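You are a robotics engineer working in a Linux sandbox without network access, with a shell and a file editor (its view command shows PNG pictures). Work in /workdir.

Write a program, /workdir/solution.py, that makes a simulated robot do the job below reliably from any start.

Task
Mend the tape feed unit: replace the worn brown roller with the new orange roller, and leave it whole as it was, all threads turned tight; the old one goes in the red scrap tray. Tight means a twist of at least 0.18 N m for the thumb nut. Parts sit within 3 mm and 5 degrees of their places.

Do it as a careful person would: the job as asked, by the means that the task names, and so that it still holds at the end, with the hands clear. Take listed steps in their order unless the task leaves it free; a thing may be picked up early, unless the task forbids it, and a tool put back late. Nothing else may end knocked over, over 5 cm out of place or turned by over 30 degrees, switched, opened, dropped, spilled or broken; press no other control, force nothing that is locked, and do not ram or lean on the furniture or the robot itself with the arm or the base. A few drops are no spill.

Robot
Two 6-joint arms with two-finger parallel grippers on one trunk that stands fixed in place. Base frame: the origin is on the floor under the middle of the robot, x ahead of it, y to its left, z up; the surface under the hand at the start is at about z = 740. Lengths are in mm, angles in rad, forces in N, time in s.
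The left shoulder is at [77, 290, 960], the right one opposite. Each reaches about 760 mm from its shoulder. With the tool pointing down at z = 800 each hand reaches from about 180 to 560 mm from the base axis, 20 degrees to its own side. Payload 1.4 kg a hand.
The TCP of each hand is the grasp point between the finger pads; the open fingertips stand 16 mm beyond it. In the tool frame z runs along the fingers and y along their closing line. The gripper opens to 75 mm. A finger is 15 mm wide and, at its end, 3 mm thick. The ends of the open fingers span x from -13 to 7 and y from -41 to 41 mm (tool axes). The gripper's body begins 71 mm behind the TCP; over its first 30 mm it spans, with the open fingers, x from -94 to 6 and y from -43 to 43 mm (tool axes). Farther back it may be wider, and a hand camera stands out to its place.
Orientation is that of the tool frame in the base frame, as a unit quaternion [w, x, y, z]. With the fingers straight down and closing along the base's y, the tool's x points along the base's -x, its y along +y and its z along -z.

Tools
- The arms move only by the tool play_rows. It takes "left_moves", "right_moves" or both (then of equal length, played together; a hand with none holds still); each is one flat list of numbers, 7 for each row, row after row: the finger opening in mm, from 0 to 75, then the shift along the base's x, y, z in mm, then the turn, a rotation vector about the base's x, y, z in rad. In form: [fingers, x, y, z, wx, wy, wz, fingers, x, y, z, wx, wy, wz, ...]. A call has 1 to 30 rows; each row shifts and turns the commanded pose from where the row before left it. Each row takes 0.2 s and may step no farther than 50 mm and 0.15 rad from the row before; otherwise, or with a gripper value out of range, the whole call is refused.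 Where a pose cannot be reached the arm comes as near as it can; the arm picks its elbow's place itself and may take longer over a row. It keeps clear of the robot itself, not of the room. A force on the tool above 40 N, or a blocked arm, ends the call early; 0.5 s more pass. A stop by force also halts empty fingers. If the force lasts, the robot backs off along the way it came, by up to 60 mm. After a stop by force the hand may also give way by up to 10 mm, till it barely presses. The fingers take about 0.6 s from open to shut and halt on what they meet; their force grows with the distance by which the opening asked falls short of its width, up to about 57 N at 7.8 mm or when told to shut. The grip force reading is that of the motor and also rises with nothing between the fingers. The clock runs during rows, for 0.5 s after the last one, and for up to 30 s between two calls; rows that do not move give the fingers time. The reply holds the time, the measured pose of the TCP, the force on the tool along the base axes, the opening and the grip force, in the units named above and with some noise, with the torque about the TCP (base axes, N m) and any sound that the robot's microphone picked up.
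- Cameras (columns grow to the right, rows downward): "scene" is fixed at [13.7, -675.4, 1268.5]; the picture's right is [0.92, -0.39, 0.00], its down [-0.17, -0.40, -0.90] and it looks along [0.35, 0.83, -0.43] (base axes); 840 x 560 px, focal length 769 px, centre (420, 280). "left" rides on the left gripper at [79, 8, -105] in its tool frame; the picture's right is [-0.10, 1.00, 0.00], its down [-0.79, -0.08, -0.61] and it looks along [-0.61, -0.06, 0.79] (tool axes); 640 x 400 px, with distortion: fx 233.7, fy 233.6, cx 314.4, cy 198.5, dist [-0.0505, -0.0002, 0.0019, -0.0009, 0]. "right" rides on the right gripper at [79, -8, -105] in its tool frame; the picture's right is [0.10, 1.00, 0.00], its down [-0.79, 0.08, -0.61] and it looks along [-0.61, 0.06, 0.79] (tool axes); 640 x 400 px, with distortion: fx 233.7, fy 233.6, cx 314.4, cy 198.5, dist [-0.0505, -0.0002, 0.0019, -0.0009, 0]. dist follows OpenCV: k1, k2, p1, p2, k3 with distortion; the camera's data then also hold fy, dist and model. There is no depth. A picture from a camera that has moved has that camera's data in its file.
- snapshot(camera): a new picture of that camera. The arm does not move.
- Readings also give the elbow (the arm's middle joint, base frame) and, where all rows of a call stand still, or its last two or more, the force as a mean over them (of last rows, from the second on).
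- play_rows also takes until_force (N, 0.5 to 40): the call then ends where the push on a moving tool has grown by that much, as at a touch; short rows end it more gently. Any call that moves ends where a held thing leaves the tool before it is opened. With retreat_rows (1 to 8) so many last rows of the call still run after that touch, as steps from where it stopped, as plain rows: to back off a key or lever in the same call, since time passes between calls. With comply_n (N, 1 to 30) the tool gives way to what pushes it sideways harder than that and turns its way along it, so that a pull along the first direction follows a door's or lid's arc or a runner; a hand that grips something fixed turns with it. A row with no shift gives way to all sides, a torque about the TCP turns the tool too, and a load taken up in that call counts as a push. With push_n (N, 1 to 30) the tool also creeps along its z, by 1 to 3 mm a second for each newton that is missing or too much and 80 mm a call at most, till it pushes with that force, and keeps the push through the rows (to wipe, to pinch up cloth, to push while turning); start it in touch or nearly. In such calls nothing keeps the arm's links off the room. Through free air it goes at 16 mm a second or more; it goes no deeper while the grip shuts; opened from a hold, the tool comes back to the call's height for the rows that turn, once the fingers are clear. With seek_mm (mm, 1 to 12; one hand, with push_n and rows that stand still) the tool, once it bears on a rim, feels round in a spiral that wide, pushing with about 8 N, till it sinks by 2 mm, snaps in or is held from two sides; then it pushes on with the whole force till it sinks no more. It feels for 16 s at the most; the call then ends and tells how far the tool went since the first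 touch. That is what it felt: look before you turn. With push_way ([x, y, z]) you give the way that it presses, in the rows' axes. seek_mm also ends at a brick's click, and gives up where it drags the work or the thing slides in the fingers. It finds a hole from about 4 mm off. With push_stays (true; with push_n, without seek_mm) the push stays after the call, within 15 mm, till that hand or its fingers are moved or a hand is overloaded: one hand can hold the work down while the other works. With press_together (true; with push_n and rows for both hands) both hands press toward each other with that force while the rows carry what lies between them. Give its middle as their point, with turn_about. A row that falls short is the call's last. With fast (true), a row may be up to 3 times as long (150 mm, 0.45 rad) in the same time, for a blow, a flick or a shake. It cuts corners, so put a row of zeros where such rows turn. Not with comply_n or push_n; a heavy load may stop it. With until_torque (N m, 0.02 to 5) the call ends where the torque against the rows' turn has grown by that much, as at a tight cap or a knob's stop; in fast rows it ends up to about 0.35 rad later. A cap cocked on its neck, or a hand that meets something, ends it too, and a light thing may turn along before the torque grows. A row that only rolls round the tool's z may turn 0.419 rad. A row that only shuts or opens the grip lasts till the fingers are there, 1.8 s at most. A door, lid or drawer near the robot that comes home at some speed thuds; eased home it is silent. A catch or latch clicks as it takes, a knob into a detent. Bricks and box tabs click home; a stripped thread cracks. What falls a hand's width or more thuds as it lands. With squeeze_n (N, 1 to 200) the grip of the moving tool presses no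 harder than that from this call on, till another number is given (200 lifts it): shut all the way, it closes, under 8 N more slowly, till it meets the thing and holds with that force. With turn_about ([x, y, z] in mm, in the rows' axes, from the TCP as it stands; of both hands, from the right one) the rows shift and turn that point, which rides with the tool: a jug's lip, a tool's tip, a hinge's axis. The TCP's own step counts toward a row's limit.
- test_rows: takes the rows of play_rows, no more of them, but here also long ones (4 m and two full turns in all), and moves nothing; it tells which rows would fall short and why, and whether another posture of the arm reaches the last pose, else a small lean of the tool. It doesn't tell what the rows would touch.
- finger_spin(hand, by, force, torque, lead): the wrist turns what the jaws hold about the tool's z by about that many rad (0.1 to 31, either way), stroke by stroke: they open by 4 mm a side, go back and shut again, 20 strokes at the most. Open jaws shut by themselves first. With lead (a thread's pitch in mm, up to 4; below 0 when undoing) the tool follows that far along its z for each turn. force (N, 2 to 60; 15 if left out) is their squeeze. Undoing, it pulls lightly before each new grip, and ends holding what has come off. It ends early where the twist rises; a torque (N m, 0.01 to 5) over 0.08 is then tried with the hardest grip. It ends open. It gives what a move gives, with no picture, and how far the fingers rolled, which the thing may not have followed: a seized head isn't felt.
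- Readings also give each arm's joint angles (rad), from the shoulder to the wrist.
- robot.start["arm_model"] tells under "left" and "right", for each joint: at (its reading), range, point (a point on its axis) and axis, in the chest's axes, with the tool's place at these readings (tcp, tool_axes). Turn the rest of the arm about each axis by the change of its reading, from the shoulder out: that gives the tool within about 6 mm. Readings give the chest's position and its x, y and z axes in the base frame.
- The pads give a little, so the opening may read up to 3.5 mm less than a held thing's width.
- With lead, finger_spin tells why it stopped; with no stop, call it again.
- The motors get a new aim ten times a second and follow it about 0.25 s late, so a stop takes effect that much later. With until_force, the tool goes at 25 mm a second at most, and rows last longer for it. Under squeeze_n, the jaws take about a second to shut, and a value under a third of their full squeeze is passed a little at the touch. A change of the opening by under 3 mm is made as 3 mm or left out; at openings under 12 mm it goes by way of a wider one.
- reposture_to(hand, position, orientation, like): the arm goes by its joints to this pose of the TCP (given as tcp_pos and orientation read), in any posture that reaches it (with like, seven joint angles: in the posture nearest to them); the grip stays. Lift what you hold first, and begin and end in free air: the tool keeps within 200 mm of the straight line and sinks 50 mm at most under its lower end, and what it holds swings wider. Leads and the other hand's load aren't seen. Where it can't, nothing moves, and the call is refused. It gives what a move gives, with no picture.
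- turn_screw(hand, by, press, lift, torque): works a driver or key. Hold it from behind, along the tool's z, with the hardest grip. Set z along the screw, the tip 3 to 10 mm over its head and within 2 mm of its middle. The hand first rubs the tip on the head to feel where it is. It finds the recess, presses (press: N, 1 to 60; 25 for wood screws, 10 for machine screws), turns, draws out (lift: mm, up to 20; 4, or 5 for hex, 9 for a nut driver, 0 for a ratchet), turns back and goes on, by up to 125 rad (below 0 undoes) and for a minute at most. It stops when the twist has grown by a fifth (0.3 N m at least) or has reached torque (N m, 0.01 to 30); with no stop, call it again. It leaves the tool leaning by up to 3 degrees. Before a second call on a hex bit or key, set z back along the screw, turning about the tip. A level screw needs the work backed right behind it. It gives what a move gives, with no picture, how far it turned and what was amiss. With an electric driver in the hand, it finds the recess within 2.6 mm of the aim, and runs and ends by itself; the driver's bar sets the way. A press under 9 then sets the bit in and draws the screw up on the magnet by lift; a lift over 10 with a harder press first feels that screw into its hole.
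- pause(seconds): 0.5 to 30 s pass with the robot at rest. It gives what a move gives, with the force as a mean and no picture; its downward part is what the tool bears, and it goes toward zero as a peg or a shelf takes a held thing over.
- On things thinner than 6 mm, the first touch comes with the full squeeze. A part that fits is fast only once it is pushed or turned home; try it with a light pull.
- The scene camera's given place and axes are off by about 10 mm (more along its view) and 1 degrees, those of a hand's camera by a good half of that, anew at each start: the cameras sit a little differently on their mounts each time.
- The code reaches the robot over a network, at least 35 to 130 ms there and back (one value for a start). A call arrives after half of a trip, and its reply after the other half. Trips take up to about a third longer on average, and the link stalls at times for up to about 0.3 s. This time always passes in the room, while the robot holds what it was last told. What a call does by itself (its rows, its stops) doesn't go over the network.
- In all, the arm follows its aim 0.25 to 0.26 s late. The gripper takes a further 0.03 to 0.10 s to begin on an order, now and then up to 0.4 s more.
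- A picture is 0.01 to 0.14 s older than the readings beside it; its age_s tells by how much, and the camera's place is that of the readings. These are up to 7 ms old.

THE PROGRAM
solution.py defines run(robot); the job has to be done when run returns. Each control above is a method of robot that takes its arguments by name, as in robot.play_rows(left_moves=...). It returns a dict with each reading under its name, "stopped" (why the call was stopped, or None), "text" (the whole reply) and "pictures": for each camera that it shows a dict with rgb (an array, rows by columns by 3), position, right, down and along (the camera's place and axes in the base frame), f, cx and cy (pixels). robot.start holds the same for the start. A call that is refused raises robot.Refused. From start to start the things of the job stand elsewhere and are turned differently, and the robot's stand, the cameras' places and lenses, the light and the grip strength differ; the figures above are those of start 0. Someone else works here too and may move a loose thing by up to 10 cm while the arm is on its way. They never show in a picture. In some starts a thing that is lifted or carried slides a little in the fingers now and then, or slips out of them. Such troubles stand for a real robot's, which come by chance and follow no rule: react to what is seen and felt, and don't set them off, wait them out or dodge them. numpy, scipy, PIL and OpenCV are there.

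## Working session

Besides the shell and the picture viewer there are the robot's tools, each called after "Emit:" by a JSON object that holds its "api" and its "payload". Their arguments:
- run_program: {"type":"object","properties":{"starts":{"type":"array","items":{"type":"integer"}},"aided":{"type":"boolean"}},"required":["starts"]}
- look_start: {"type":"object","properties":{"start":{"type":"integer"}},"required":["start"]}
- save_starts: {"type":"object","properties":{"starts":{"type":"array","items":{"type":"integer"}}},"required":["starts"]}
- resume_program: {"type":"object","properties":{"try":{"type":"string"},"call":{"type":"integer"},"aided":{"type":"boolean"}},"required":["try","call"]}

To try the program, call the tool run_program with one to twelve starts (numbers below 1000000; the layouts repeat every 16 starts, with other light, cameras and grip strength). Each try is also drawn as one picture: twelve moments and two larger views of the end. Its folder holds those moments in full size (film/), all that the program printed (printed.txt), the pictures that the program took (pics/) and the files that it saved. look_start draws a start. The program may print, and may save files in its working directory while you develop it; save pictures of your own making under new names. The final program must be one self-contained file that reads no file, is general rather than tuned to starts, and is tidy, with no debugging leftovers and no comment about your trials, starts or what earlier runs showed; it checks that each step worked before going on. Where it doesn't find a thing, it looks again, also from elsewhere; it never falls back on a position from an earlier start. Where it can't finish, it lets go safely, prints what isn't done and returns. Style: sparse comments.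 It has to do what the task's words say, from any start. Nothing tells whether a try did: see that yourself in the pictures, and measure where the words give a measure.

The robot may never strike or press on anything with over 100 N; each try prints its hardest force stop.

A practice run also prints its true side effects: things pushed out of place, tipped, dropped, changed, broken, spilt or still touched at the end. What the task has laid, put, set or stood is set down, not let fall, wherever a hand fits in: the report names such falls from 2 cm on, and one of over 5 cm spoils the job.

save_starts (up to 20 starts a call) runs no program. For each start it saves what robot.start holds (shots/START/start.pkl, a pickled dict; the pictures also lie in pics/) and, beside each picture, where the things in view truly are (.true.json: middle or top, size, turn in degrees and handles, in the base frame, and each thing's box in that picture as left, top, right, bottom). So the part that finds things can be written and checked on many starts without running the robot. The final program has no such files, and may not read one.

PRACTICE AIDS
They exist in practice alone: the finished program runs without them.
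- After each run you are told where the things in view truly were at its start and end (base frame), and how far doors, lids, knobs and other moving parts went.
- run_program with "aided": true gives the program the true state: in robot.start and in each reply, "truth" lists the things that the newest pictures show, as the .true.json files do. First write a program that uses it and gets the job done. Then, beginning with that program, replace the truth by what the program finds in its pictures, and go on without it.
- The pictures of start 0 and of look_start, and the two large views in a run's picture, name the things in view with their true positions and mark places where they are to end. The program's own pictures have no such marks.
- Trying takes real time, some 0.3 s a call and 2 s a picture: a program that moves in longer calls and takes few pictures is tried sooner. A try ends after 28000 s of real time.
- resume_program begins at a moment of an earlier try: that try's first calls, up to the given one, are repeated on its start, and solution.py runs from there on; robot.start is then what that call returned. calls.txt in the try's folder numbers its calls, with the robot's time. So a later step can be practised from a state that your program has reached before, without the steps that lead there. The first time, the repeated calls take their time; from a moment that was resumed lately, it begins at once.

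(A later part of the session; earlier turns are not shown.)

```bash
cd /workdir; sed -n 1,520p dev/main.py
```

```text
"""Mends the tape feed unit: nuts off, bridge off, rollers swapped, bridge on, nuts tight.

Lengths are in mm, angles in rad. Poses are 4 x 4 matrices. Things are found by fitting their outlines
to the hand cameras' pictures; the unit also serves as the landmark that corrects the arms' readings.
"""
from itertools import permutations, product

import cv2
import numpy as np
from scipy.ndimage import distance_transform_edt, gaussian_filter1d
from scipy.spatial.transform import Rotation

UP = np.array([0.0, 0.0, 1.0])
TABLE = 740.0
PLATE = TABLE + 40
TRAVEL, CLOSE = PLATE + 85, 28.0
STUD, STUD_TOP, AXLE, AXLE_TOP = 62.0, 47.0, 16.5, 37.0
BRIDGE_SEAT, NUT_SEAT, THREAD_START, PITCH = 30.0, 38.0, 44.0, 1.0

LEAN = np.radians(-15)
PAD = np.array([-1.0, 0.0, 11.0])
WRIST = np.array([-44.0, 0.0, -130.0])
FINGER = np.array([(6.1, 21.95, -45.8), (6.1, 14.2, -27.4), (5.9, 7.45, -10.5), (5.75, 2.65, 16.8),
                   (5.05, 0.15, 16.9), (-5.25, 0.05, 16.5), (-18.0, 0.05, 2.2), (-49.7, 2.15, -33.1)])
ARROW = [(-22.05, -2.35), (-22.05, 2.35), (-34.9, 2.35), (-34.9, 5.9), (-46.1, 0), (-34.9, -5.9), (-34.9, -2.35)]
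BLOOM = {'white': 0.55, 'pale': 0.3}
CELL = 2.5


class Setback(Exception):
    """A step did not work, but may when tried again."""


class Impasse(Exception):
    """The job cannot be finished."""


# Geometry

def turn(w):
    return Rotation.from_rotvec(w).as_matrix()


def rotvec(R):
    return Rotation.from_matrix(R).as_rotvec()


def pose(p=(0, 0, 0), R=np.eye(3)):
    T = np.eye(4)
    T[:3, :3], T[:3, 3] = R, p
    return T


def upright(p, yaw=0.0):
    return pose(p, turn(yaw * UP))


def inv(T):
    return pose(-T[:3, :3].T @ T[:3, 3], T[:3, :3].T)


def apply(T, X):
    return np.asarray(X) @ T[:3, :3].T + T[:3, 3]


def raised(T, dz):
    return pose(dz * UP) @ T


def yaw_of(T):
    return np.arctan2(-T[0, 1], T[1, 1])


def level(T):
    return upright(T[:3, 3], yaw_of(T))


def wrap(angle):
    return (angle + np.pi) % (2 * np.pi) - np.pi


def apart(A, B):
    return np.linalg.norm(A[:2, 3] - B[:2, 3])


def angle(A, B):
    return np.linalg.norm(rotvec(A[:3, :3] @ B[:3, :3].T))


def grid(*axes):
    return np.stack(np.meshgrid(*axes, indexing='ij'), -1).reshape(-1, len(axes))


def hand_pose(point, yaw, lean=LEAN):
    """The tool pointing down with its pads at the point."""
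    R = turn(yaw * UP) @ np.diag([-1.0, 1, -1]) @ turn([0, lean, 0])
    return pose(point - R @ PAD, R)


def aloft(T):
    """The tool's pose, raised so that it clears the unit."""
    return raised(T, max(TRAVEL - apply(T, PAD)[2], 0))


def tool_pose(part, grasp, T, yaw):
    """Where the tool is when it holds the part at T, turned as near to the yaw as the part's symmetry allows."""
    spin, middle = wrap(yaw - yaw_of(T @ inv(grasp))), apply(T, part.middle)
    return upright(middle, spin if part.round else np.pi * round(spin / np.pi)) @ pose(-middle) @ T @ inv(grasp)


def box_gap(X, box):
    T, low, high = box
    Y = apply(inv(T), X)
    d = np.maximum(low - Y, Y - high)
    return np.linalg.norm(np.maximum(d, 0), axis=-1) + np.minimum(d.max(-1), 0)


def behind(eye, X, low, high):
    d = X - eye + 1e-9
    a, b = (low - eye) / d, (high - eye) / d
    return np.maximum(np.minimum(a, b).max(1), 0) < np.minimum(np.maximum(a, b).min(1), 0.999)


def between(box, eye, X):
    T, low, high = box
    return behind(apply(inv(T), eye), apply(inv(T), X), low, high)


CELLS = np.stack(np.meshgrid(np.arange(110, 680, CELL), np.arange(-620, 620, CELL), indexing='ij'), -1)


def cell_value(field, X):
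    i = np.round((X[..., :2] - CELLS[0, 0]) / CELL).astype(int)
    i = np.clip(i, 0, np.array(field.shape) - 1)
    return field[i[..., 0], i[..., 1]]


# Outlines: for an eye in the thing's frame, a list of (colour layer, points, directions)

def line(a, b, n, margin=None):
    a, b = np.array(a, float), np.array(b, float)
    margin = 0.5 / n if margin is None else margin
    return a + np.linspace(margin, 1 - margin, n)[:, None] * (b - a), np.tile((b - a) / np.linalg.norm(b - a), (n, 1))


def join(pieces):
    return np.vstack([p[0] for p in pieces]), np.vstack([p[1] for p in pieces])


def circle(r, z, at=(0, 0), n=24, sense=1):
    a = np.arange(n) * 2 * np.pi / n
    u = np.c_[np.cos(a), np.sin(a)]
    return np.c_[at + r * u, np.full(n, z)], sense * np.c_[-u[:, 1], u[:, 0], 0 * a]


def drum(eye, r, z0, z1, n=60):
    X, D = circle(r, 0, n=n)
    facing = ((eye - X) * X)[:, :2].sum(1) > 0
    pieces = [(X[facing != seen] + z * UP, D[facing != seen] * (sense if seen else -sense))
              for z, seen, sense in ((z1, eye[2] > z1, 1), (z0, eye[2] < z0, -1))]
    count = int(np.ceil(n * (z1 - z0) / (2 * np.pi * r) * np.linalg.norm(eye[:2]) / np.linalg.norm(eye)))
    for i in np.flatnonzero(facing != np.roll(facing, 1)):
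        top, bottom = X[i] + z1 * UP, X[i] + z0 * UP
        pieces.append(line(top, bottom, count) if facing[i] else line(bottom, top, count))
    return join(pieces)


def clear_of(eye, piece, r, z0, z1):
    """The points that show neither before nor behind the drum."""
    X, D = piece
    ray = (X - eye) / np.linalg.norm(X - eye, axis=1)[:, None]
    P = X[:, None] + np.arange(-25, 25.1, 0.5)[:, None] * ray[:, None]
    keep = ~((np.hypot(P[..., 0], P[..., 1]) < r) & (P[..., 2] > z0) & (P[..., 2] < z1)).any(1)
    return X[keep], D[keep]


def face(eye, r, height, n, sense=1):
    """A circle on that end of a round part which shows, if one shows well enough."""
    rise = (eye[2] - height / 2) / np.linalg.norm(eye)
    X, D = circle(r, height * (rise > 0), n=n, sense=sense * np.sign(rise))
    return (X, D) if abs(rise) > 0.45 else (X[:0], D[:0])


def block(eye, a, b, z0, z1, n=30, margin=0.05):
    c = [(a, -b), (a, b), (-a, b), (-a, -b)]
    z = np.where([eye[0] > a, eye[1] > b, eye[0] < -a, eye[1] < -b], z0, z1)
    return join([line((*c[i], z[i]), (*c[(i + 1) % 4], z[i]), n, margin) for i in range(4)])


def fingers_outline(opening):
    counts = [8, 8, 8, 2, 4, 10, 10]
    X, D = join([line(FINGER[i], FINGER[i + 1], n, 0.3 if n == 2 else None) for i, n in enumerate(counts)])
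    X[:, 1] += opening / 2
    return lambda eye: [('dark', np.vstack([X, X * [1, -1, 1]]), np.vstack([D, D * [-1, 1, -1]]))]


# Things

class Thing:
    """Its frame lies in the middle of its underside, with y along its length."""
    tilts, profile, tints = (0,), None, None

    def __init__(self, name):
        self.name, self.round, self.middle = name, self.width == self.length, self.height / 2 * UP
        self.hull = np.vstack([circle(r, z)[0] for r, z in self.profile]) if self.round else self.corners()
        self.pose, self.seat, self.entry = None, None, None
        self.mounted = self.lost = self.missed = False

    def loose_outlines(self):
        return [self.outline]

    def box(self):
        half = np.array([self.width, self.length, 0]) / 2
        return self.pose, -half, half + self.height * UP

    def corners(self):
        return grid([-self.width / 2, self.width / 2], [-self.length / 2, self.length / 2], [0, self.height])

    def footing(self):
        """The point under its middle that is as low as its lowest."""
        return np.r_[apply(self.pose, self.middle)[:2], apply(self.pose, self.hull)[:, 2].min()]

    def stands(self):
        return self.pose[2, 2] > 0.998

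    def resting(self, R):
        """Its pose, turned by R, on a footing at the origin."""
        return pose((*-(R @ self.middle)[:2], -(self.hull @ R[2]).min()), R)

    def ways_to_rest(self):
        return [self.resting(turn(yaw * UP) @ turn([0, np.radians(tilt), 0]))
                for tilt in self.tilts for yaw in (np.arange(12) * np.pi / 6 if tilt % 180 else [0])]

    def has_tint(self, view, T):
        low, high = self.tints
        tint = view.tint(T, circle(*self.tint_ring)[0])
        return np.all((tint > low) & (tint < high))

    def stamp(self, yaw, margin):
        reach = np.ceil((np.hypot(self.width, self.length) / 2 + 15) / CELL)
        axis = np.arange(-reach, reach + 1) * CELL
        X = grid(axis, axis, [0]) @ turn(yaw * UP)
        if self.round:
            inside = np.linalg.norm(X, axis=1) < self.width / 2 + margin
        else:
            inside = (abs(X[:, 0]) < self.width / 2 + margin) & (abs(X[:, 1]) < self.length / 2 + margin)
        return inside.reshape(len(axis), -1).astype(np.float32)


class Unit(Thing):
    """Its frame lies on top of the plate, and the red arrow points along -x."""
    width, length, height, layer = 100, 170, 0, 'white'

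    def outline(self, eye):
        arrow = join([line((*ARROW[i], 0), (*ARROW[(i + 1) % 7], 0), n, 0.25 if n > 1 else 0.5)
                      for i, n in enumerate([1, 4, 1, 4, 4, 1, 4])])
        X, D = block(eye, 44, 84.65, -40, -40)
        keep = (abs(X[:, 1]) > 62) & (abs(X[:, 0]) > 14)
        feet = [(X[keep], D[keep])]
        for y in (-96.85, 96.85):
            X, D = block(eye - [0, y, 0], 12.05, 10, -40, -36.4, 6)
            X[:, 1] += y
            keep = (abs(X[:, 1]) > 87) & ~behind(eye, X, (-47, -84, -40), (47, 84, 0))
            feet.append((X[keep], D[keep]))
        X, D = join(feet)
        keep = ~behind(eye, X, (-52, -87, -7), (52, 87, 1))
        screws = [circle(1.55, 2.3, at, 6) for at in grid([-35.95, 35.95], [-72.9, 72.9])]
        pieces = dict(white=block(eye, 50.1, 84.85, -6, 0), red=arrow, dark=join(screws + [(X[keep], D[keep])]))
        fittings = [((-15, -77, 29), (15, 77, 40)), ((-17, -33, 0), (17, 33, 30))]
        for y in (-STUD, STUD):
            fittings += [((-14, y - 14, 38), (14, y + 14, 60)), ((-8, y - 8, 0), (8, y + 8, 30))]
        outline = []
        for layer, (X, D) in pieces.items():
            shown = ~np.any([behind(eye, X, *box) for box in fittings], 0)
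            outline.append((layer, X[shown], D[shown]))
        return outline


class Tray(Thing):
    width, length, height, layer = 110, 130, 35, 'red'
    tints, tint_ring = [(0.3, -0.15), (1.5, 0.17)], (42, 5)

    def outline(self, eye):
        return [('red', *block(eye, 55, 65, 35, 35, 15, 0.15))]


class Part(Thing):
    """A thing that is handled. A grasp is its pose in the tool's frame."""
    reversible, leans, offsets = True, np.radians([-45, -30, -15, 0, 15, 35]), [(0, 0)]

    def __init__(self, name, tints=None):
        super().__init__(name)
        self.tints, self.opening = tints or self.tints, self.width + 15
        self.grasp = inv(hand_pose(self.grip * UP, np.pi / 2))

    def span(self, grasp):
        return self.height if abs(grasp[1, 2]) > 0.8 else self.width

    def upright_lean(self, grasp):
        """The lean of the hand that would stand it up."""
        axis = -grasp[:3, 2] if self.reversible and grasp[2, 2] > 0 else grasp[:3, 2]
        return None if abs(axis[1]) > 0.6 else np.arctan2(axis[0], -axis[2])

    def grip_pose(self, yaw, lean, along=0.0, across=0.0):
        """The tool's pose for a grip, at the nearest yaw that suits the way it lies."""
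        if not self.round:
            side = np.copysign(1, wrap(yaw - yaw_of(self.pose)))
            return self.pose @ hand_pose(np.array([side * across, side * along, self.grip]), side * np.pi / 2, lean)
        if self.stands():
            return hand_pose(apply(self.pose, self.grip * UP), yaw, lean)
        if self.pose[2, 2] > -0.99:
            yaw += wrap(4 * (np.arctan2(self.pose[1, 2], self.pose[0, 2]) - yaw)) / 4
        return hand_pose(np.maximum(apply(self.pose, self.middle), self.footing() + 11 * UP), yaw, lean)


class Bridge(Part):
    width, length, height, layer, grip, squeeze = 26, 150, 8, 'white', 6, 40
    tints, tint_ring = [(-0.3, -0.25), (0.35, 0.32)], (10, 8)
    leans, offsets = np.radians([-25, -15, 0]), grid([0, -25, 25, -38, 38, -48, 48, -58, 58], [0, -4, 4])

    def outline(self, eye):
        X, D = circle(12.6, 8, n=36)
        X[:, 1] += 61.7 * np.sign(X[:, 1].round(6))
        sides = [line((12.6, -STUD, 8), (12.6, STUD, 8), 25), line((-12.6, STUD, 8), (-12.6, -STUD, 8), 25)]
        return [('pale', *join([(X, D), *sides, self.holes(eye)[0][1:]]))]

    def holes(self, eye):
        holes = [circle(r, 8, (0, side * y), 12, -1) for r, y in ((3.65, STUD), (4.5, AXLE)) for side in (-1, 1)]
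        return [('pale', *join(holes))]


class BridgeOnEdge(Thing):
    width, length, height, layer = 8, 140, 26, 'white'

    def outline(self, eye):
        return [('pale', *join([line((x, -15 * x, 26), (x, 15 * x, 26), 25) for x in (-4, 4)]))]


class Roller(Part):
    width, length, height, layer, grip, squeeze = 31, 31, 22, 'red', 11, 30
    tilts, profile, tint_ring = (0, 90), [(15.75, 0), (15.75, 22)], (12, 20)

    def outline(self, eye, layer='warm'):
        return [(layer, *join([drum(eye, 15.75, 1.5, 20.6), face(eye, 8, 22, 24, -1)]))]

    def loose_outlines(self):
        return [self.outline, lambda eye: self.outline(eye, 'ruddy')]


class Nut(Part):
    width, length, height, layer, grip, squeeze = 25, 25, 16, 'brass', 12.5, 40
    tilts, profile, reversible = (0, 45, 90, 180), [(7, 0), (12.5, 5.4), (12.5, 16)], False
    tints, tint_ring = [(-0.8, 0.12), (0.6, 3)], (11, 7)

    def outline(self, eye):
        return [('yellow', *drum(eye, 12.45, 5.4, 15.8)), ('dark', *face(eye, 3.2, 16, 16))]

    def whole_outline(self, eye):
        """On the table the nut mirrors the green, and stands out only by its lack of blue."""
        head, collar = (12.55, 5.4, 15.8), (7, 0, 5.4)
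        shape = join([clear_of(eye, drum(eye, *head), *collar), clear_of(eye, drum(eye, *collar, 36), *head)])
        return [('brass', *shape), ('dark', *face(eye, 3.1, 16, 32))]

    def loose_outlines(self):
        return [self.whole_outline]


# Vision

class Fit:
    """Seen is the share of the outline that shows, match the share of that on an edge, main that of its first layer."""

    def __init__(self, pose, match=0.0, main=0.0, seen=0.0, strain=0.0):
        self.pose, self.match, self.main, self.seen, self.merit = pose, match, main, seen, match - 0.01 * strain


class View:
    """One picture. Poses are in the camera's frame, except where place (the camera's own pose) is used."""

    def __init__(self, picture):
        self.picture, self.place = picture, None
        self.sighted = self.load_seen = False
        self.rgb = picture['rgb'].astype(np.float32)
        r, g, b = np.moveaxis(self.rgb, 2, 0)
        self.layers = dict(white=0.7 * r + 0.3 * b, pale=2 * r - 1.2 * g, dark=-(r + 2 * g + b) / 4, red=r - g,
                           ruddy=60 * np.arcsinh((r - g) / 40), warm=r - b, yellow=(r + g) / 2 - b,
                           brass=150 * (np.maximum(r, g) - b) / (np.maximum(r, g) + 15))
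        self.hidden = np.zeros(r.shape, np.uint8)

    def project(self, X):
        p = self.picture
        x, y = np.moveaxis(np.clip(X[..., :2] / np.maximum(X[..., 2:], 1e-3), -4, 4), -1, 0)
        k1, k2, p1, p2, k3 = p.get('dist', np.zeros(5))
        r2 = np.minimum(x * x + y * y, 4.2)
        k = 1 + r2 * (k1 + r2 * (k2 + r2 * k3))
        return np.stack([p['f'] * (x * k + 2 * p1 * x * y + p2 * (r2 + 2 * x * x)) + p['cx'],
                         p.get('fy', p['f']) * (y * k + p1 * (r2 + 2 * y * y) + 2 * p2 * x * y) + p['cy']], -1)

    def cover(self, mask, X, hull=True):
        u = np.round(self.project(X)).astype(np.int32)
        u = cv2.convexHull(u) if hull else u
        cv2.fillPoly(mask, [u], 1)
        cv2.polylines(mask, [u], True, 1, 5)
        return mask

    def hide_hand(self, tool, opening):
        finger = np.vstack([(7, 31, -72), (7, 31, -57), (6.5, 27, -53), FINGER, (-85, 0, -60), (-40, 0, -72)])
        for side in (1, -1):
            self.cover(self.hidden, apply(tool, (finger + [0, opening / 2, 0]) * [1, side, 1]), hull=False)
        half = max(opening / 2 + 31, 47)
        self.cover(self.hidden, apply(tool, grid([7], [-half, half], [-57, -110])))

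    @staticmethod
    def pixel(image, u):
        i = np.clip(np.round(u).astype(int), 0, [image.shape[1] - 1, image.shape[0] - 1])
        return image[i[..., 1], i[..., 0]]

    def shown(self, u, mask):
        return (u > 4).all(-1) & (u < np.array(mask.shape[::-1]) - 5).all(-1) & (self.pixel(mask, u) == 0)

    def normals(self, T, X, D):
        u = self.project(apply(T, X))
        t = self.project(apply(T, X + 0.2 * D)) - u
        t /= np.linalg.norm(t, axis=1)[:, None] + 1e-9
        return u, np.c_[-t[:, 1], t[:, 0]]

    def edges(self, layer, u, n, reach):
        """The steepest fall of the layer along each normal."""
        d = np.arange(-reach - 2, reach + 2.01, 0.25)
        P, t = u[:, None] + d[:, None] * n[:, None], np.c_[n[:, 1], -n[:, 0]][:, None]
        profile = sum(cv2.remap(self.layers[layer], (P + k * t).astype(np.float32), None, cv2.INTER_LINEAR,
                                borderMode=cv2.BORDER_REPLICATE) for k in (-1, 0, 1)) / 3
        fall, d = -4 * gaussian_filter1d(profile, 2.5, axis=1, order=1)[:, 7:-7], d[7:-7]
        peak = (fall[:, 1:-1] >= fall[:, :-2]) & (fall[:, 1:-1] > fall[:, 2:])
        merit = np.where(peak, (fall * np.exp(-0.5 * (d / reach) ** 2))[:, 1:-1], -1)
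        i = merit.argmax(1) + 1
        a, b, c = (fall[np.arange(len(u)), i + k] for k in (-1, 0, 1))
        offset = d[i] + 0.125 * np.clip((a - c) / np.minimum(a - 2 * b + c, -1e-6), -1, 1) + BLOOM.get(layer, 0)
        return u + offset[:, None] * n, (merit.max(1) > 0) & (b > 5)

    def best_shift(self, outline, T, shifts, mask):
        score = np.zeros(len(shifts))
        for layer, X, D in outline(inv(T)[:3, 3]):
            slope = np.stack(np.gradient(cv2.GaussianBlur(self.layers[layer], (0, 0), 2))[::-1], -1)
            u = self.project(apply(T, X) + shifts[:, None])
            fall = -(self.pixel(slope, u) * self.normals(T, X, D)[1]).sum(-1)
            score += (np.clip(fall, -4, 8) * self.shown(u, mask)).sum(1)
        return shifts[score.argmax()]

    def fit(self, outline, A, B, spread, shifts=None, reaches=(5, 3, 2, 2), mask=None, swell=0.2, within=0.8):
        """Fits A @ step @ B to the picture. Spread is the expected size of the step; shifts are tried first."""
        mask = self.hidden if mask is None else mask
        spread, x = np.r_[spread, swell], np.zeros(7)
        if shifts is not None:
            x[:3] = self.best_shift(outline, A @ B, shifts @ A[:3, :3].T, mask) @ A[:3, :3] / spread[:3]

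        def place(x):
            return A @ pose(x[:3] * spread[:3], turn(x[3:6] * spread[3:6])) @ B

        def miss(x):
            return ((self.project(apply(place(x), X)) - edge) * normal).sum(1) + first * x[6] * swell

        for reach in reaches:
            T, found, shown = place(x), [], []
            for k, (layer, X, D) in enumerate(piece for piece in outline(inv(T)[:3, 3]) if len(piece[1])):
                u, normal = self.normals(T, X, D)
                edge, ok = self.edges(layer, u, normal, reach)
                shown.append(self.shown(u, mask))
                ok &= shown[-1]
                found.append((X[ok], edge[ok], normal[ok], np.full(ok.sum(), k == 0)))
            X, edge, normal, first = (np.concatenate(column) for column in zip(*found))
            if len(X) < 12:
                return Fit(T)
            for _ in range(4):
                r = miss(x)
                J = np.array([(miss(x + 1e-3 * d) - r) * 1e3 for d in np.eye(7)]).T
                w = min(6, 16 / reach) / (1 + (5 * r / reach) ** 2)
                x = x - np.linalg.solve(J.T @ (w[:, None] * J) + np.eye(7), J.T @ (w * r) + x)
        hit, all_shown = abs(miss(x)) < within, np.concatenate(shown)
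        return Fit(place(x), hit.sum() / all_shown.sum(), hit[first].sum() / max(shown[0].sum(), 1), all_shown.mean(),
                   x[:6] @ x[:6] + min(x[6] ** 2, 4))

    def from_above(self, z, mask):
        """The picture laid onto the cells at height z: pixels, and which of them show."""
        u = self.project(apply(inv(self.place), np.dstack([CELLS, np.full(CELLS.shape[:2], z)])))
        return u, self.shown(u, mask)

    def dark_spots(self):
        """For each pixel, how much darker it is than all of a ring round it."""
        depths = []
        for r in (4, 6, 9, 13):
            image = cv2.GaussianBlur(self.layers['pale'], (0, 0), r / 4)
            ring = cv2.circle(np.zeros((2 * r + 1, 2 * r + 1), np.uint8), (r, r), r, 1)
            depths.append(cv2.erode(image, ring) - image)
        return cv2.GaussianBlur(np.maximum(np.max(depths, 0), 0), (0, 0), 1) * (self.hidden == 0)

    def rows_of_holes(self, near, count=4):
        """Poses of the bridge's top for which three dark spots in a line, or better four, would be its holes."""
        depth, p = self.dark_spots(), self.picture
        rows, columns = np.nonzero((depth == cv2.dilate(depth, np.ones((7, 7)))) & (depth > 8))
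        u = np.c_[columns, rows][np.argsort(-depth[rows, columns])[:40]].astype(float)
        if len(u) < 3:
            return []
        lens = np.array([[p['f'], 0, p['cx']], [0, p.get('fy', p['f']), p['cy']], [0, 0, 1]])
        rays = np.c_[cv2.undistortPoints(u[:, None], lens, np.array(p.get('dist', np.zeros(5))))[:, 0], np.ones(len(u))]
        trios = np.array(list(permutations(range(len(u)), 3)))
        a, b, c = rays[trios].swapaxes(0, 1)
        normal = np.cross(a, c)
        outer = a * (np.cross(b, c) * normal).sum(1, keepdims=True) / (2 * AXLE)
        inner = c * (np.cross(a, b) * normal).sum(1, keepdims=True) / (STUD - AXLE)
        span = np.linalg.norm(inner - outer, axis=1, keepdims=True) + 1e-12
        along = (inner - outer) / span
        middle = inner * (STUD + AXLE) / span - AXLE * along
        score = self.pixel(depth, u)[trios].min(1)
        score += self.pixel(cv2.dilate(depth, np.ones((7, 7))), self.project(middle + STUD * along))
        middle, along = apply(self.place, middle), along @ self.place[:3, :3].T
        fair = (abs((b * normal).sum(1)) * p['f'] < 2.5 * np.linalg.norm(normal, axis=1)) & (abs(along[:, 2]) < 0.6)
        fair &= (outer[:, 2] > 0) & (inner[:, 2] > 0) & (abs(middle[:, 2] - PLATE - 15) < 65)
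        fair &= np.linalg.norm(middle[:, :2] - near[:2, 3], axis=1) < 240  # the leaflet shows a bridge too
        return [pose(middle[i], turn(np.arctan2(-along[i, 0], along[i, 1]) * UP) @ turn([np.arcsin(along[i, 2]), 0, 0]))
```

```bash
cd /workdir; sed -n 520,1060p dev/main.py
```

```text
        return [pose(middle[i], turn(np.arctan2(-along[i, 0], along[i, 1]) * UP) @ turn([np.arcsin(along[i, 2]), 0, 0]))
                for i in np.flatnonzero(fair)[np.argsort(-score[fair])[:count]]]

    def green(self, u):
        r, g, b = np.moveaxis(self.pixel(cv2.GaussianBlur(self.rgb, (0, 0), 1.5), u), -1, 0)
        return (g - r > 0.12 * g + 3) & (g > b)

    def tint(self, T, X):
        """Redness and yellowness at those of the points that show."""
        u = self.project(apply(T, X))
        u = u[self.shown(u, self.hidden)]
        if len(u) < len(X) / 3:
            return np.full(2, np.nan)
        r, g, b = np.median(self.pixel(self.rgb, u), 0)
        return np.array([r - g, g - b]) / np.clip(r, 30, 190)

    def blobs(self, thing, z, mask, on_green, count=6):
        """Poses at height z where a patch of the thing's size stands out in the thing's colour."""
        u, shown = self.from_above(z, mask)
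        shown = shown.astype(np.float32)
        image, green = self.pixel(self.layers[thing.layer], u) * shown, self.green(u) * shown
        yaws = [0.0] if thing.round else np.radians(np.arange(-90, 90, 7.5))
        scores = []
        for yaw in yaws:
            core, rim = thing.stamp(yaw, 0), thing.stamp(yaw, 14) - thing.stamp(yaw, 3)
            in_core, core_shown = (cv2.filter2D(a, -1, core / core.sum()) for a in (image, shown))
            in_rim, rim_green, rim_shown = (cv2.filter2D(a, -1, rim / rim.sum()) for a in (image, green, shown))
            fair = (core_shown > 0.45) & (rim_shown > 0.3) & (rim_green >= on_green * rim_shown)
            scores.append(fair * (in_core / (core_shown + 0.05) - in_rim / (rim_shown + 0.05)))
        score, best = np.max(scores, 0), np.argmax(scores, 0)
        for _ in range(count):
            i = np.unravel_index(score.argmax(), score.shape)
            if score[i] < 15:
                return
            yield upright((*CELLS[i], z), yaws[best[i]])
            score[np.linalg.norm(CELLS - CELLS[i], axis=2) < 0.8 * thing.width] = 0


# The robot

class Arm:
    """Kinematics, to tell beforehand which poses can be reached."""

    def __init__(self, start, name):
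        model, chest = start['arm_model'][name], np.array(start['chest position'])
        self.live = np.ptp(model['range'], axis=1) > 0
        self.at, self.range, self.axis = (np.array(model[key])[self.live] for key in ('at', 'range', 'axis'))
        self.point = np.array(model['point'])[self.live] + chest
        self.tool = pose(model['tcp'] + chest, Rotation.from_matrix(np.transpose(model['tool_axes'])).as_matrix())

    def forward(self, q):
        R, t, axes, points = np.tile(np.eye(3), (len(q), 1, 1)), np.zeros((len(q), 3)), [], []
        for i, (axis, point) in enumerate(zip(self.axis, self.point)):
            axes.append(R @ axis)
            points.append(R @ point + t)
            R = R @ turn(np.outer(q[:, i] - self.at[i], axis))
            t = points[-1] - R @ point
        return R @ self.tool[:3, 3] + t, R @ self.tool[:3, :3], np.stack(axes, 1), np.stack(points, 1)

    def solve(self, T):
        """The joint angles for each pose, and how far they stay from their limits; below 0 it is out of reach."""
        d, d0 = T[:, :2, 3] - self.point[0, :2], self.point[3, :2] - self.point[0, :2]
        q = np.tile([0, 0.5, 1.8, 0.9, 1.57, 0], (len(T), 1))
        q[:, 0] = self.at[0] + self.axis[0, 2] * (np.arctan2(d[:, 1], d[:, 0]) - np.arctan2(d0[1], d0[0]))
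        _, R, axes, _ = self.forward(q)
        q[:, 5] = (rotvec(T[:, :3, :3] @ R.swapaxes(1, 2)) * axes[:, 5]).sum(1)
        for _ in range(9):
            p, R, axes, points = self.forward(q)
            error = np.c_[(T[:, :3, 3] - p) / 300, rotvec(T[:, :3, :3] @ R.swapaxes(1, 2))]
            J = np.concatenate([np.cross(axes, p[:, None] - points) / 300, axes], 2)
            step = np.linalg.solve(J @ J.swapaxes(1, 2) + 1e-4 * np.eye(6), J @ error[..., None])
            q = q + np.clip(step[..., 0], -0.5, 0.5)
        margin = np.minimum(q - self.range[:, 0], self.range[:, 1] - q).min(1)
        return q, np.where(np.linalg.norm(error, axis=1) < 2e-3, margin, -1)


def camera_pose(picture):
    axes = np.array([picture['right'], picture['down'], picture['along']]).T
    return pose(picture['position'], Rotation.from_matrix(axes).as_matrix())


def hand_points(opening):
    """Points on the fingers, the body and the camera, in the tool's frame."""
    edge = np.vstack([line(a, b, 5, 0)[0] for a, b in zip(FINGER[:-1], FINGER[1:])])
    outer = np.c_[edge[:, 0], np.interp(edge[:, 2], FINGER[:4, 2], FINGER[:4, 1]), edge[:, 2]]
    finger = np.vstack([edge, outer, grid([6, -25, -55], [31], [-55, -72])]) + [0, opening / 2, 0]
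    body = grid([-94, -75, -55], [-43, -20, 0, 20, 43], [-50, -100])
    camera, wrist = grid([40, 70, 100], [-28, 0, 28], [-85, -120]), grid([-80, -10], [-35, 35], [-140, -180])
    return np.vstack([finger, finger * [1, -1, 1], body, camera, wrist])


class Hand:
    """All poses given and taken are true ones; shift and tilt lead from the arm's readings to those."""

    def __init__(self, robot, name):
        self.robot, self.name, self.side = robot, name, 1 if name == 'left' else -1
        self.arm = Arm(robot.start, name)
        self.shift, self.tilt = np.zeros(3), np.eye(3)
        self.note(robot.start)
        self.aim, self.opening = self.reading, float(np.clip(self.width, 0, 75))
        self.mount = inv(camera_pose(robot.start['pictures'][name])) @ self.reading
        self.tool, self.short, self.barred = None, False, []
        self.part, self.grasp, self.holding = None, None, False
        self.rest_pose = hand_pose(np.array([300, 380 * self.side, 970]), 0, 0)

    def note(self, reply):
        w, x, y, z = reply[self.name + '_orientation']
        self.reading = pose(reply[self.name + '_tcp_pos'], Rotation.from_quat([x, y, z, w]).as_matrix())
        self.width = reply[self.name + '_grip_width']
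        self.joints = np.array(reply[self.name + '_joint angles'])[self.arm.live]
        self.push, self.torque = reply[self.name + '_wrist_force'][2], reply[self.name + '_wrist_torque'][2]

    def to_true(self, T):
        R = self.tilt @ T[:3, :3]
        return pose(apply(T, WRIST) + self.shift - R @ WRIST, R)

    def to_reading(self, T):
        R = self.tilt.T @ T[:3, :3]
        return pose(apply(T, WRIST) - self.shift - R @ WRIST, R)

    def pose(self):
        return self.to_true(self.reading)

    def correct(self, T):
        self.shift, self.tilt = apply(T, WRIST) - apply(self.reading, WRIST), T[:3, :3] @ self.reading[:3, :3].T

    def margin(self, poses):
        return self.arm.solve(np.array([self.to_reading(T) for T in poses]))[1]

    def unwound(self, yaw):
        middle = -self.side * np.pi / 4
        return middle + wrap(yaw - middle)

    def calibrate(self, view):
        """Finds the tool in the camera's frame from the outline of the open fingers."""
        across = np.arange(-14, 14.1, 1.5)
        fit = view.fit(fingers_outline(self.width), np.eye(4), self.mount, [4, 4, 9, 0.007, 0.007, 0.007],
                       grid(across, across, np.arange(-24, 31, 3)), swell=0.3)
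        if fit.match > 0.85:
            self.tool = fit.pose
        return self.tool is not None

    def picture(self):
        picture = self.robot.snapshot(camera=self.name)['pictures'][self.name]
        self.reading = camera_pose(picture) @ self.mount
        return picture

    def play(self, steps, **options):
        """Plays (opening, pose) rows, where a pose of None stands still. Tells whether the call was stopped."""
        for first in range(0, len(steps), 30):
            rows, aim = [], self.aim
            for opening, T in steps[first:first + 30]:
                T = aim if T is None else self.to_reading(T)
                rows += [opening, *(T[:3, 3] - aim[:3, 3]), *rotvec(T[:3, :3] @ aim[:3, :3].T)]
                aim = T
            try:
                reply = self.robot.play_rows(**{self.name + '_moves': [round(float(v), 5) for v in rows]}, **options)
            except self.robot.Refused as refusal:
                raise Setback(f'a move was refused ({refusal})') from None
            self.note(reply)
            self.short = any('out of reach' in key for key in reply)
            self.aim, self.opening = self.reading if reply['stopped'] or self.short else aim, opening
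            if self.holding and (self.width < self.span() - 7 or 'left the tool' in (reply['stopped'] or '')):
                self.holding, self.part.pose, self.part.lost = False, self.load_pose(), True
                raise Setback(f'the {self.part.name} slipped out of the fingers')
            if reply['stopped'] or self.short:
                return bool(reply['stopped'])
        return False

    def way(self, goals, step, turn_step=0.135):
        A, poses = self.to_true(self.aim), []
        for B in goals:
            spin = (self.unwound(yaw_of(B)) - self.unwound(yaw_of(A))) * UP
            d, w = B[:3, 3] - A[:3, 3], rotvec(turn(-spin) @ B[:3, :3] @ A[:3, :3].T)
            n = int(np.ceil(max(np.linalg.norm(d) / step, (abs(spin[2]) + np.linalg.norm(w)) / turn_step, 1e-9)))
            poses += [pose(A[:3, 3] + d * t, turn(spin * t) @ turn(w * t) @ A[:3, :3]) for t in np.arange(1, n + 1) / n]
            A = B
        return poses

    def move(self, *goals, step=35, opening=None):
        """A move through free air. The aim is drawn toward the reading, so that errors after stops die away."""
        opening = self.opening if opening is None else opening
        if self.play([(opening, T) for T in self.way(goals, step)]):
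            raise Setback(f'the {self.name} hand met something')
        miss = np.linalg.norm(self.pose()[:3, 3] - goals[-1][:3, 3])
        if miss > 25 or self.short and (miss > 6 or angle(self.pose(), goals[-1]) > 0.1):
            self.barred.append(goals[-1])
            raise Setback(f'the {self.name} hand fell short')
        lag = self.reading[:3, 3] - self.aim[:3, 3], rotvec(self.reading[:3, :3] @ self.aim[:3, :3].T)
        self.aim = pose(self.aim[:3, 3] + 0.3 * lag[0], turn(0.3 * lag[1]) @ self.aim[:3, :3])

    def route(self, goal):
        """Straight to the goal where the arm can follow that line, else by its joints."""
        if self.margin(self.way([goal], 35)).min() > 0.03:
            return [goal]
        end = self.arm.solve(self.to_reading(goal)[None])[0][0]
        points, turns, _, _ = self.arm.forward(np.linspace(self.joints, end, 9)[1:-1])
        return [aloft(self.to_true(pose(p, R))) for p, R in zip(points, turns)] + [goal]

    def travel(self, goal, opening=None):
        here = self.pose()
        if apart(here, goal) < 15 and abs(wrap(yaw_of(goal) - yaw_of(here))) < 0.3:
            return self.move(goal, opening=opening)
        if aloft(here)[2, 3] > here[2, 3] + 5:
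            self.move(aloft(here))
        self.move(*self.route(aloft(goal)), goal, opening=opening)

    def sink(self, depth, step=3.0, give=3.5):
        """Goes down step by step till the hand bears on something, by its lag and its push. Tells whether it does."""
        start, push, aim = self.pose()[2, 3], self.push, self.to_true(self.aim)
        for d in np.arange(step, depth + step, step):
            stopped = self.play([(self.opening, raised(aim, -d))])
            sunk = start - self.pose()[2, 3]
            if stopped or d - sunk + (self.push - push) / 4 > give:
                self.play([(self.opening, raised(aim, -sunk - 1))])
                return True
        return False

    def pull(self, height, force):
        """Goes up, and tells how far the hand has followed."""
        start = self.pose()[2, 3]
        aim = self.to_true(self.aim)
        self.play([(self.opening, T) for T in self.way([raised(aim, start + height - aim[2, 3])], 5)], until_force=force)
        return self.pose()[2, 3] - start

    def comes_free(self):
        return self.pull(13, 22) > 5.5

    def rest(self):
        if apart(self.pose(), self.rest_pose) > 40:
            self.travel(self.rest_pose)

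    def prepare(self, part):
        self.part, self.grasp = part, part.grasp

    def span(self):
        return self.part.span(self.grasp)

    def barely_holds(self):
        return apply(inv(self.grasp), PAD)[2] > self.part.height + 2.5

    def load_pose(self):
        return self.pose() @ self.grasp

    def pose_for(self, T, yaw):
        return tool_pose(self.part, self.grasp, T, yaw)

    def shut(self, before=(), squeeze=None):
        squeeze = self.part.squeeze if squeeze is None else squeeze
        stopped = self.play([*before, (0, None)], squeeze_n=squeeze, fast=bool(before))
        self.part.missed = self.width < 5
        if stopped or abs(self.width - self.span()) > 4:
            self.release()
            self.part.lost, self.part.mounted = True, False
            raise Setback(f'the fingers missed the {self.part.name}')

    def release(self):
        if self.holding:
            self.holding, self.part.pose = False, self.load_pose()
        self.play([(self.part.opening, None)])

    def arc(self, T, start, end, rise=0.0):
        """Rows that turn the hand about the part at T."""
        n = int(np.ceil(abs(end - start) / 0.42))
        return [self.pose_for(raised(T, rise * t), start + (end - start) * t) for t in np.arange(1, n + 1) / n]


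# The job

class Job:
    def __init__(self, robot):
        self.hands = [Hand(robot, 'left'), Hand(robot, 'right')]
        self.table, self.room = np.zeros(CELLS.shape[:2], bool), None
        self.unit, self.tray, self.bridge = Unit('tape feed unit'), Tray('scrap tray'), Bridge('bridge')
        self.new = Roller('orange roller', [(0.29, 0.15), (1.2, 0.7)])
        self.worn = Roller('worn roller', [(0.08, 0.08), (0.4, 0.4)])
        self.nuts = [Nut('thumb nut'), Nut('thumb nut')]
        self.parts = [self.new, self.worn, self.bridge, *self.nuts]
        self.setbacks, self.dice = 0, np.random.default_rng(0)

    def other(self, hand):
        return self.hands[hand is self.hands[0]]

    def nearest_hand(self, thing):
        return min(self.hands, key=lambda hand: apart(hand.pose(), thing.pose))

    # Seeing

    def look(self, hand):
        """Takes a picture, and sets the hand's pose and the place of its load right by it."""
        view = View(hand.picture())
        if hand.tool is None and not hand.calibrate(view):
            return None
        view.hide_hand(hand.tool, hand.width)
        if hand.holding:
            self.check_load(hand, view)
            view.cover(view.hidden, apply(hand.tool @ hand.grasp, hand.part.corners()))
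        view.sighted = self.unit.pose is not None and apart(hand.pose(), self.unit.pose) < 175 and self.sight(hand, view)
        view.place = hand.pose() @ inv(hand.tool)
        return view

    def sight(self, hand, view):
        A, B, across = hand.tool, inv(hand.pose()) @ self.unit.pose, np.arange(-24, 24.1, 2)
        fit = view.fit(self.unit.outline, A, B, [4, 4, 4, 0.015, 0.015, 0.015], reaches=(8, 5, 3, 2, 2), swell=0.3)
        if fit.match < 0.88:
            again = view.fit(self.unit.outline, A, B, [10, 10, 10, 0.06, 0.06, 0.06], grid(across, across, [-10, 0, 10]),
                             (10, 10, 8, 5, 3, 2, 2), swell=0.3)
            fit = again if again.match > max(fit.match, 0.8) else fit
        if fit.match < (0.62 if fit.main > 0.88 else 0.72) or fit.seen < 0.35:
            return False
        hand.correct(self.unit.pose @ inv(fit.pose) @ hand.tool)
        return True

    def check_load(self, hand, view):
        A, B = hand.tool @ pose(hand.grasp[:3, 3]), pose(R=hand.grasp[:3, :3])
        spread = [4, 0.5, 4, 0.01, 0.05, 0.01]
        fit = view.fit(hand.part.outline, A, B, spread)
        if fit.match < 0.85:
            again = view.fit(hand.part.outline, A, B, spread, grid(np.arange(-15, 15.1), [0], [-6, -3, 0, 3, 6, 9]))
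            fit = max(fit, again, key=lambda f: f.match)
        view.load_seen = fit.match > 0.72 and fit.seen > 0.3
        if view.load_seen:
            hand.grasp = inv(hand.tool) @ fit.pose

    def look_at_unit(self, hand):
        view = self.look(hand)
        if not view.sighted:
            raise Setback('the unit does not show clearly')
        return view

    def spot_unit(self, hand, view):
        near, arrow = np.arange(-9, 9.1, 1.5), line((-26, 0, 0), (-41, 0, 0), 7)[0]
        half_turn = upright((0, 0, 0), np.pi)
        for guess in view.blobs(self.unit, PLATE, view.hidden, 0.25, 3):
            T, spread = inv(view.place) @ guess, [15, 15, 20, 0.06, 0.06, 0.08]
            T = view.fit(self.unit.outline, T, np.eye(4), spread, grid(near, near, [0]), (8, 8, 5, 3)).pose
            for side in (T, T @ half_turn):
                if not view.tint(side, arrow)[0] > 0.25:
                    continue
                fit = view.fit(self.unit.outline, side, np.eye(4), spread)
                if fit.match > 0.85 and fit.seen > 0.5:
                    if self.unit.pose is None:
                        self.lay_out(hand.reading, inv(fit.pose) @ hand.tool)
                    hand.correct(self.unit.pose @ inv(fit.pose) @ hand.tool)
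                    view.place = hand.pose() @ inv(hand.tool)
                    return True
        return False

    def lay_out(self, reading, tool_on_unit):
        yaw = wrap(yaw_of(reading) - yaw_of(tool_on_unit))
        yaw = yaw if abs(yaw) > 0.12 else 0.0  # a smaller turn is within the error of the readings
        x, y, _ = apply(reading, WRIST) - turn(yaw * UP) @ apply(tool_on_unit, WRIST)
        self.unit.pose = upright((x, y, PLATE), yaw)
        self.seat(self.bridge, 0, BRIDGE_SEAT, STUD_TOP)
        self.seat(self.worn, AXLE, 0, AXLE_TOP)
        for nut, y in zip(self.nuts, (-STUD, STUD)):
            self.seat(nut, y, NUT_SEAT, STUD_TOP)

    def seat(self, part, y, z, entry):
        part.pose = part.seat = self.unit.pose @ pose((0, y, z))
        part.entry, part.mounted = entry - z, True

    def unit_boxes(self):
        """The body, the lugs and what stands on the plate."""
        spans = [((-50, -85, -40), (50, 85, 0)), ((-12, -107, -40), (12, 107, -33)), ((-5, -21, 0), (5, 21, AXLE_TOP))]
        for r, top in ((7, BRIDGE_SEAT), (3, STUD_TOP)):
            spans += [((-r, y - r, 0), (r, y + r, top)) for y in (-STUD, STUD)]
        y = -(inv(self.unit.pose) @ self.worn.seat)[1, 3]
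        spans.append(((-15, y - 15, 0), (15, y + 15, 29)))
        return [(self.unit.pose, *span) for span in spans] + [part.box() for part in self.parts if part.mounted]

    def masked(self, view, boxes):
        mask = view.hidden.copy()
        for T, low, high in boxes:
            view.cover(mask, apply(inv(view.place) @ T, grid(*zip(low, high))))
        return mask

    def levels(self, thing):
        """The heights at which the thing may lie, each with the boxes that may hide it there and with its support."""
        boxes, above = self.unit_boxes(), [part.box() for part in (self.bridge, *self.nuts) if part.mounted]
        levels = {TABLE: (boxes, None), PLATE: (above, boxes[0])}
        if self.bridge.mounted and thing in self.nuts:
            levels[PLATE + NUT_SEAT] = above[1:], above[0]
        return levels

    def footings(self, view, thing):
        """Where patches of the thing's colour are, other than its twin."""
        z, eye = 0.6 * thing.height, view.place[:3, 3]
        twins = [apply(part.pose, part.middle) - eye for part in self.parts
                 if type(part) is type(thing) and part is not thing and part.pose is not None and not part.lost]
        for floor, (boxes, support) in self.levels(thing).items():
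            if support is None or thing.lost and view.sighted:
                for T in view.blobs(thing, floor + z, self.masked(view, boxes), 0 if support else 0.3):
                    ray = (T[:3, 3] - eye) / np.linalg.norm(T[:3, 3] - eye)
                    least = 18 if view.sighted else 0.09 * np.linalg.norm(T[:3, 3] - eye)
                    if (all(np.linalg.norm(np.cross(ray, twin)) > least for twin in twins)
                            and (support is None or box_gap(T[:3, 3] - (z + 2) * UP, support) < 3)):
                        yield raised(T, -z)

    def fits_at(self, view, thing, footing):
        """Fits of the thing at the footing, each the best of the ways in which it may rest: merit, share seen, pose."""
        X = apply(raised(footing, 3), thing.hull)
        boxes = [box for box in self.obstacles([thing])[1:] if not thing.round or between(box, view.place[:3, 3], X).any()]
        near = np.arange(-9, 9.1, 1.5) * (1 if thing.round else 1.6)
        spread = [10, 10, 2 if view.sighted else 8, 0.02, 0.02, 0.3]
        for hiding, outline in product([boxes, []] if boxes else [[]], thing.loose_outlines()):
            A, mask, fits = inv(view.place) @ footing, self.masked(view, hiding), []
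            for B in thing.ways_to_rest():
                fit = view.fit(outline, A, B, spread, grid(near, near, [0]), mask=mask, swell=0.35, within=1)
                fits.append((fit.merit + 0.04 * (not fits), fit, B))
                if not 0.1 < fits[0][0] < 0.99:
                    break
            merit, fit, B = max(fits, key=lambda entry: entry[0])
            if not thing.has_tint(view, fit.pose):
                return
            yield merit, fit.seen, level(view.place @ fit.pose @ inv(B)) @ B

    def spot_bridge(self, view):
        """It may lie or hang anyhow, and white on white, so it is found by its holes."""
        bridge, fits = self.bridge, []
        top = pose(bridge.height * UP)
        for guess in [bridge.pose @ top, *view.rows_of_holes(bridge.pose)]:
            for roll in (0, 0.4, -0.4):
                fits.append(view.fit(bridge.outline, inv(view.place) @ guess @ pose(R=turn([0, roll, 0])), inv(top),
                                     [6, 6, 6, 0.08, 0.2, 0.05], swell=0.35, within=1))
        fit = max(fits, key=lambda f: f.merit * (f.seen > 0.45))
        holes = view.fit(bridge.holes, fit.pose, np.eye(4), [0.3] * 3 + [0.002] * 3, reaches=(2,), swell=0.35, within=1)
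        if fit.match < 0.6 or fit.seen < 0.45 or holes.match < 0.75 or holes.seen < 0.45:
            return False
        T = view.place @ fit.pose
        ends = apply(inv(bridge.seat) @ T, [(0, -STUD, 0), (0, STUD, 0)])
        bridge.pose, bridge.lost = level(T) if T[2, 2] > 0.995 else T, False
        if abs(abs(ends[:, :2]) - [0, STUD]).max() < 2.5 and abs(ends[:, 2] - 4).max() < 8:
            bridge.pose, bridge.mounted = raised(bridge.seat, ends[:, 2].mean()), True
        return True

    def spot_bridge_on_edge(self, view):
        bridge, rail = self.bridge, BridgeOnEdge('bridge')
        across = grid(np.arange(-4, 4.1), [0], [0])
        for T in view.blobs(rail, TABLE + rail.height, self.masked(view, self.unit_boxes()), 0.6, 2):
            fit = view.fit(rail.outline, inv(view.place) @ raised(T, -rail.height), np.eye(4), [5, 0.1, 2, 0.01, 0.01, 0.1],
                           across, swell=0.5, within=1)
            if fit.match > 0.85 and fit.seen > 0.7 and apart(T, bridge.pose) < 240:
                bridge.pose, bridge.lost = level(view.place @ fit.pose) @ bridge.resting(turn([0, np.pi / 2, 0])), False
                return True
        return False

    def spot(self, view, thing):
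        """Looks for the thing where it was, then elsewhere, the nearest first."""
        if thing is self.bridge:
            return self.spot_bridge(view) or self.spot_bridge_on_edge(view) or thing.lost and self.spot_at_home(view, thing)
        if thing.lost and self.spot_at_home(view, thing):
            return True
        if thing.pose is not None and not thing.lost:
            x, y, z = thing.footing()
            z = min(self.levels(thing), key=lambda floor: abs(floor - z))
            for merit, seen, T in self.fits_at(view, thing, upright((x, y, z), 0 if thing.round else yaw_of(thing.pose))):
                same = abs(T[2, 2] - thing.pose[2, 2]) < 0.1 and apart(T, thing.pose) < 8
                if merit > (0.7 if same and seen > 0.5 else 0.8) and seen > (0.22 if same else 0.5):
                    thing.pose = T
                    return True
        found = []
        for footing in sorted(self.footings(view, thing), key=lambda T: thing.pose is None or apart(T, thing.pose)):
            for merit, seen, T in self.fits_at(view, thing, footing):
                if merit > 0.8 and seen > 0.6:
                    found.append((merit + 0.3 * seen, T))
                    break
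            if found and found[-1][0] > 1.15:
                break
        if found:
            thing.pose, thing.lost = max(found, key=lambda entry: entry[0])[1], False
        return bool(found)

    def spot_at_home(self, view, part):
        """Tells whether a lost part has landed on its pin, or in the tray if it is the worn roller."""
        lift = None if part.seat is None or not view.sighted else self.lift_on_pin(view, part)
        if lift is not None:
            part.pose, part.lost, part.mounted = raised(part.seat, lift), False, True
        elif part is self.worn and self.worn_in_tray(view):
            part.pose, part.lost = raised(self.tray.pose, 4), False
        return not part.lost

    def lift_on_pin(self, view, part):
        """How far the part sits above its seat, or None if it isn't on its pin."""
        fit = view.fit(part.outline, inv(view.place) @ part.seat, np.eye(4), [0.7, 0.7, 8, 0.01, 0.01, 0.01],
                       grid([0], [0], np.arange(-2, part.entry + 1, 0.5)))
        if fit.match > (0.6 if part.round else 0.5) and fit.seen > 0.35 and part.has_tint(view, fit.pose):
            return (inv(part.seat) @ view.place @ fit.pose)[2, 3]
        return None

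    def viewpoints(self, hand, around=None):
        poses = []
        if around is not None:
            x = min(around[0, 3], self.unit.pose[0, 3] + 20)
            for dx, dy, yaw in [(0, 0, 0), (30, 0, 1.7), (30, 0, -1.7), (-60, 130, 0), (-60, -130, 0), (60, 0, 1.7), (60, 0, -1.7)]:
                poses.append(hand_pose(np.array([max(x + dx, 240), around[1, 3] + dy, TABLE + 180]), yaw))
        for x, y, yaw in [(310, 130, 0), (300, 380, 0), (240, 200, 0), (400, 150, -1.2), (420, 380, 0), (330, 0, -0.8)]:
            poses.append(hand_pose(np.array([x, y * hand.side, 970]), yaw * hand.side, 0 if x < 320 else LEAN))
        if self.tray.pose is not None:
            poses.append(hand_pose(self.tray.pose[:3, 3] + 140 * UP, -np.pi / 2))
        return [T for T, margin in zip(poses, hand.margin(poses)) if margin > 0.05]

    def find(self, hand, thing, view=None):
        """Finds the thing, looking from more places if need be."""
        if self.spot(self.look(hand) if view is None else view, thing):
            return
        thing.lost = thing.pose is not None and thing in self.parts
        for seeker in [hand] if hand.holding else [hand, self.other(hand)]:
            self.other(seeker).rest()
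            for T in self.viewpoints(seeker, thing.pose):
                seeker.travel(T)
                if self.spot(self.look(seeker), thing):
                    return
        raise Impasse(f'the {thing.name} is nowhere to be seen')

    def look_closer(self, hand, part):
        if not part.mounted and apart(hand.pose(), part.pose) > 60:
            self.other(hand).rest()
            hand.travel(self.viewpoints(hand, part.pose)[0])
            self.spot(self.look(hand), part)

    def map_table(self, view):
        u, shown = view.from_above(TABLE, view.hidden)
        self.table |= shown & view.green(u) & (np.linalg.norm(CELLS - view.place[:2, 3], axis=2) < 450)
        points = np.dstack([CELLS, np.full(self.table.shape, TABLE + 1)])
        disc = cv2.getStructuringElement(cv2.MORPH_ELLIPSE, (21, 21))
        known = self.table | (box_gap(points, self.unit_boxes()[0]) < 25)
        if self.tray.pose is not None:
            known |= box_gap(points, self.tray.box()) < 25
        known = cv2.morphologyEx(known.astype(np.uint8), cv2.MORPH_CLOSE, disc)
        self.room = CELL * (distance_transform_edt(known) - distance_transform_edt(1 - known))

    def survey(self):
        for hand in self.hands[::-1]:
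            for T in self.viewpoints(hand):
                hand.travel(T, 75)
                view = self.look(hand)
                if view and self.spot_unit(hand, view):
                    break
            else:
                raise Setback(f'the {hand.name} camera does not find the unit')
```

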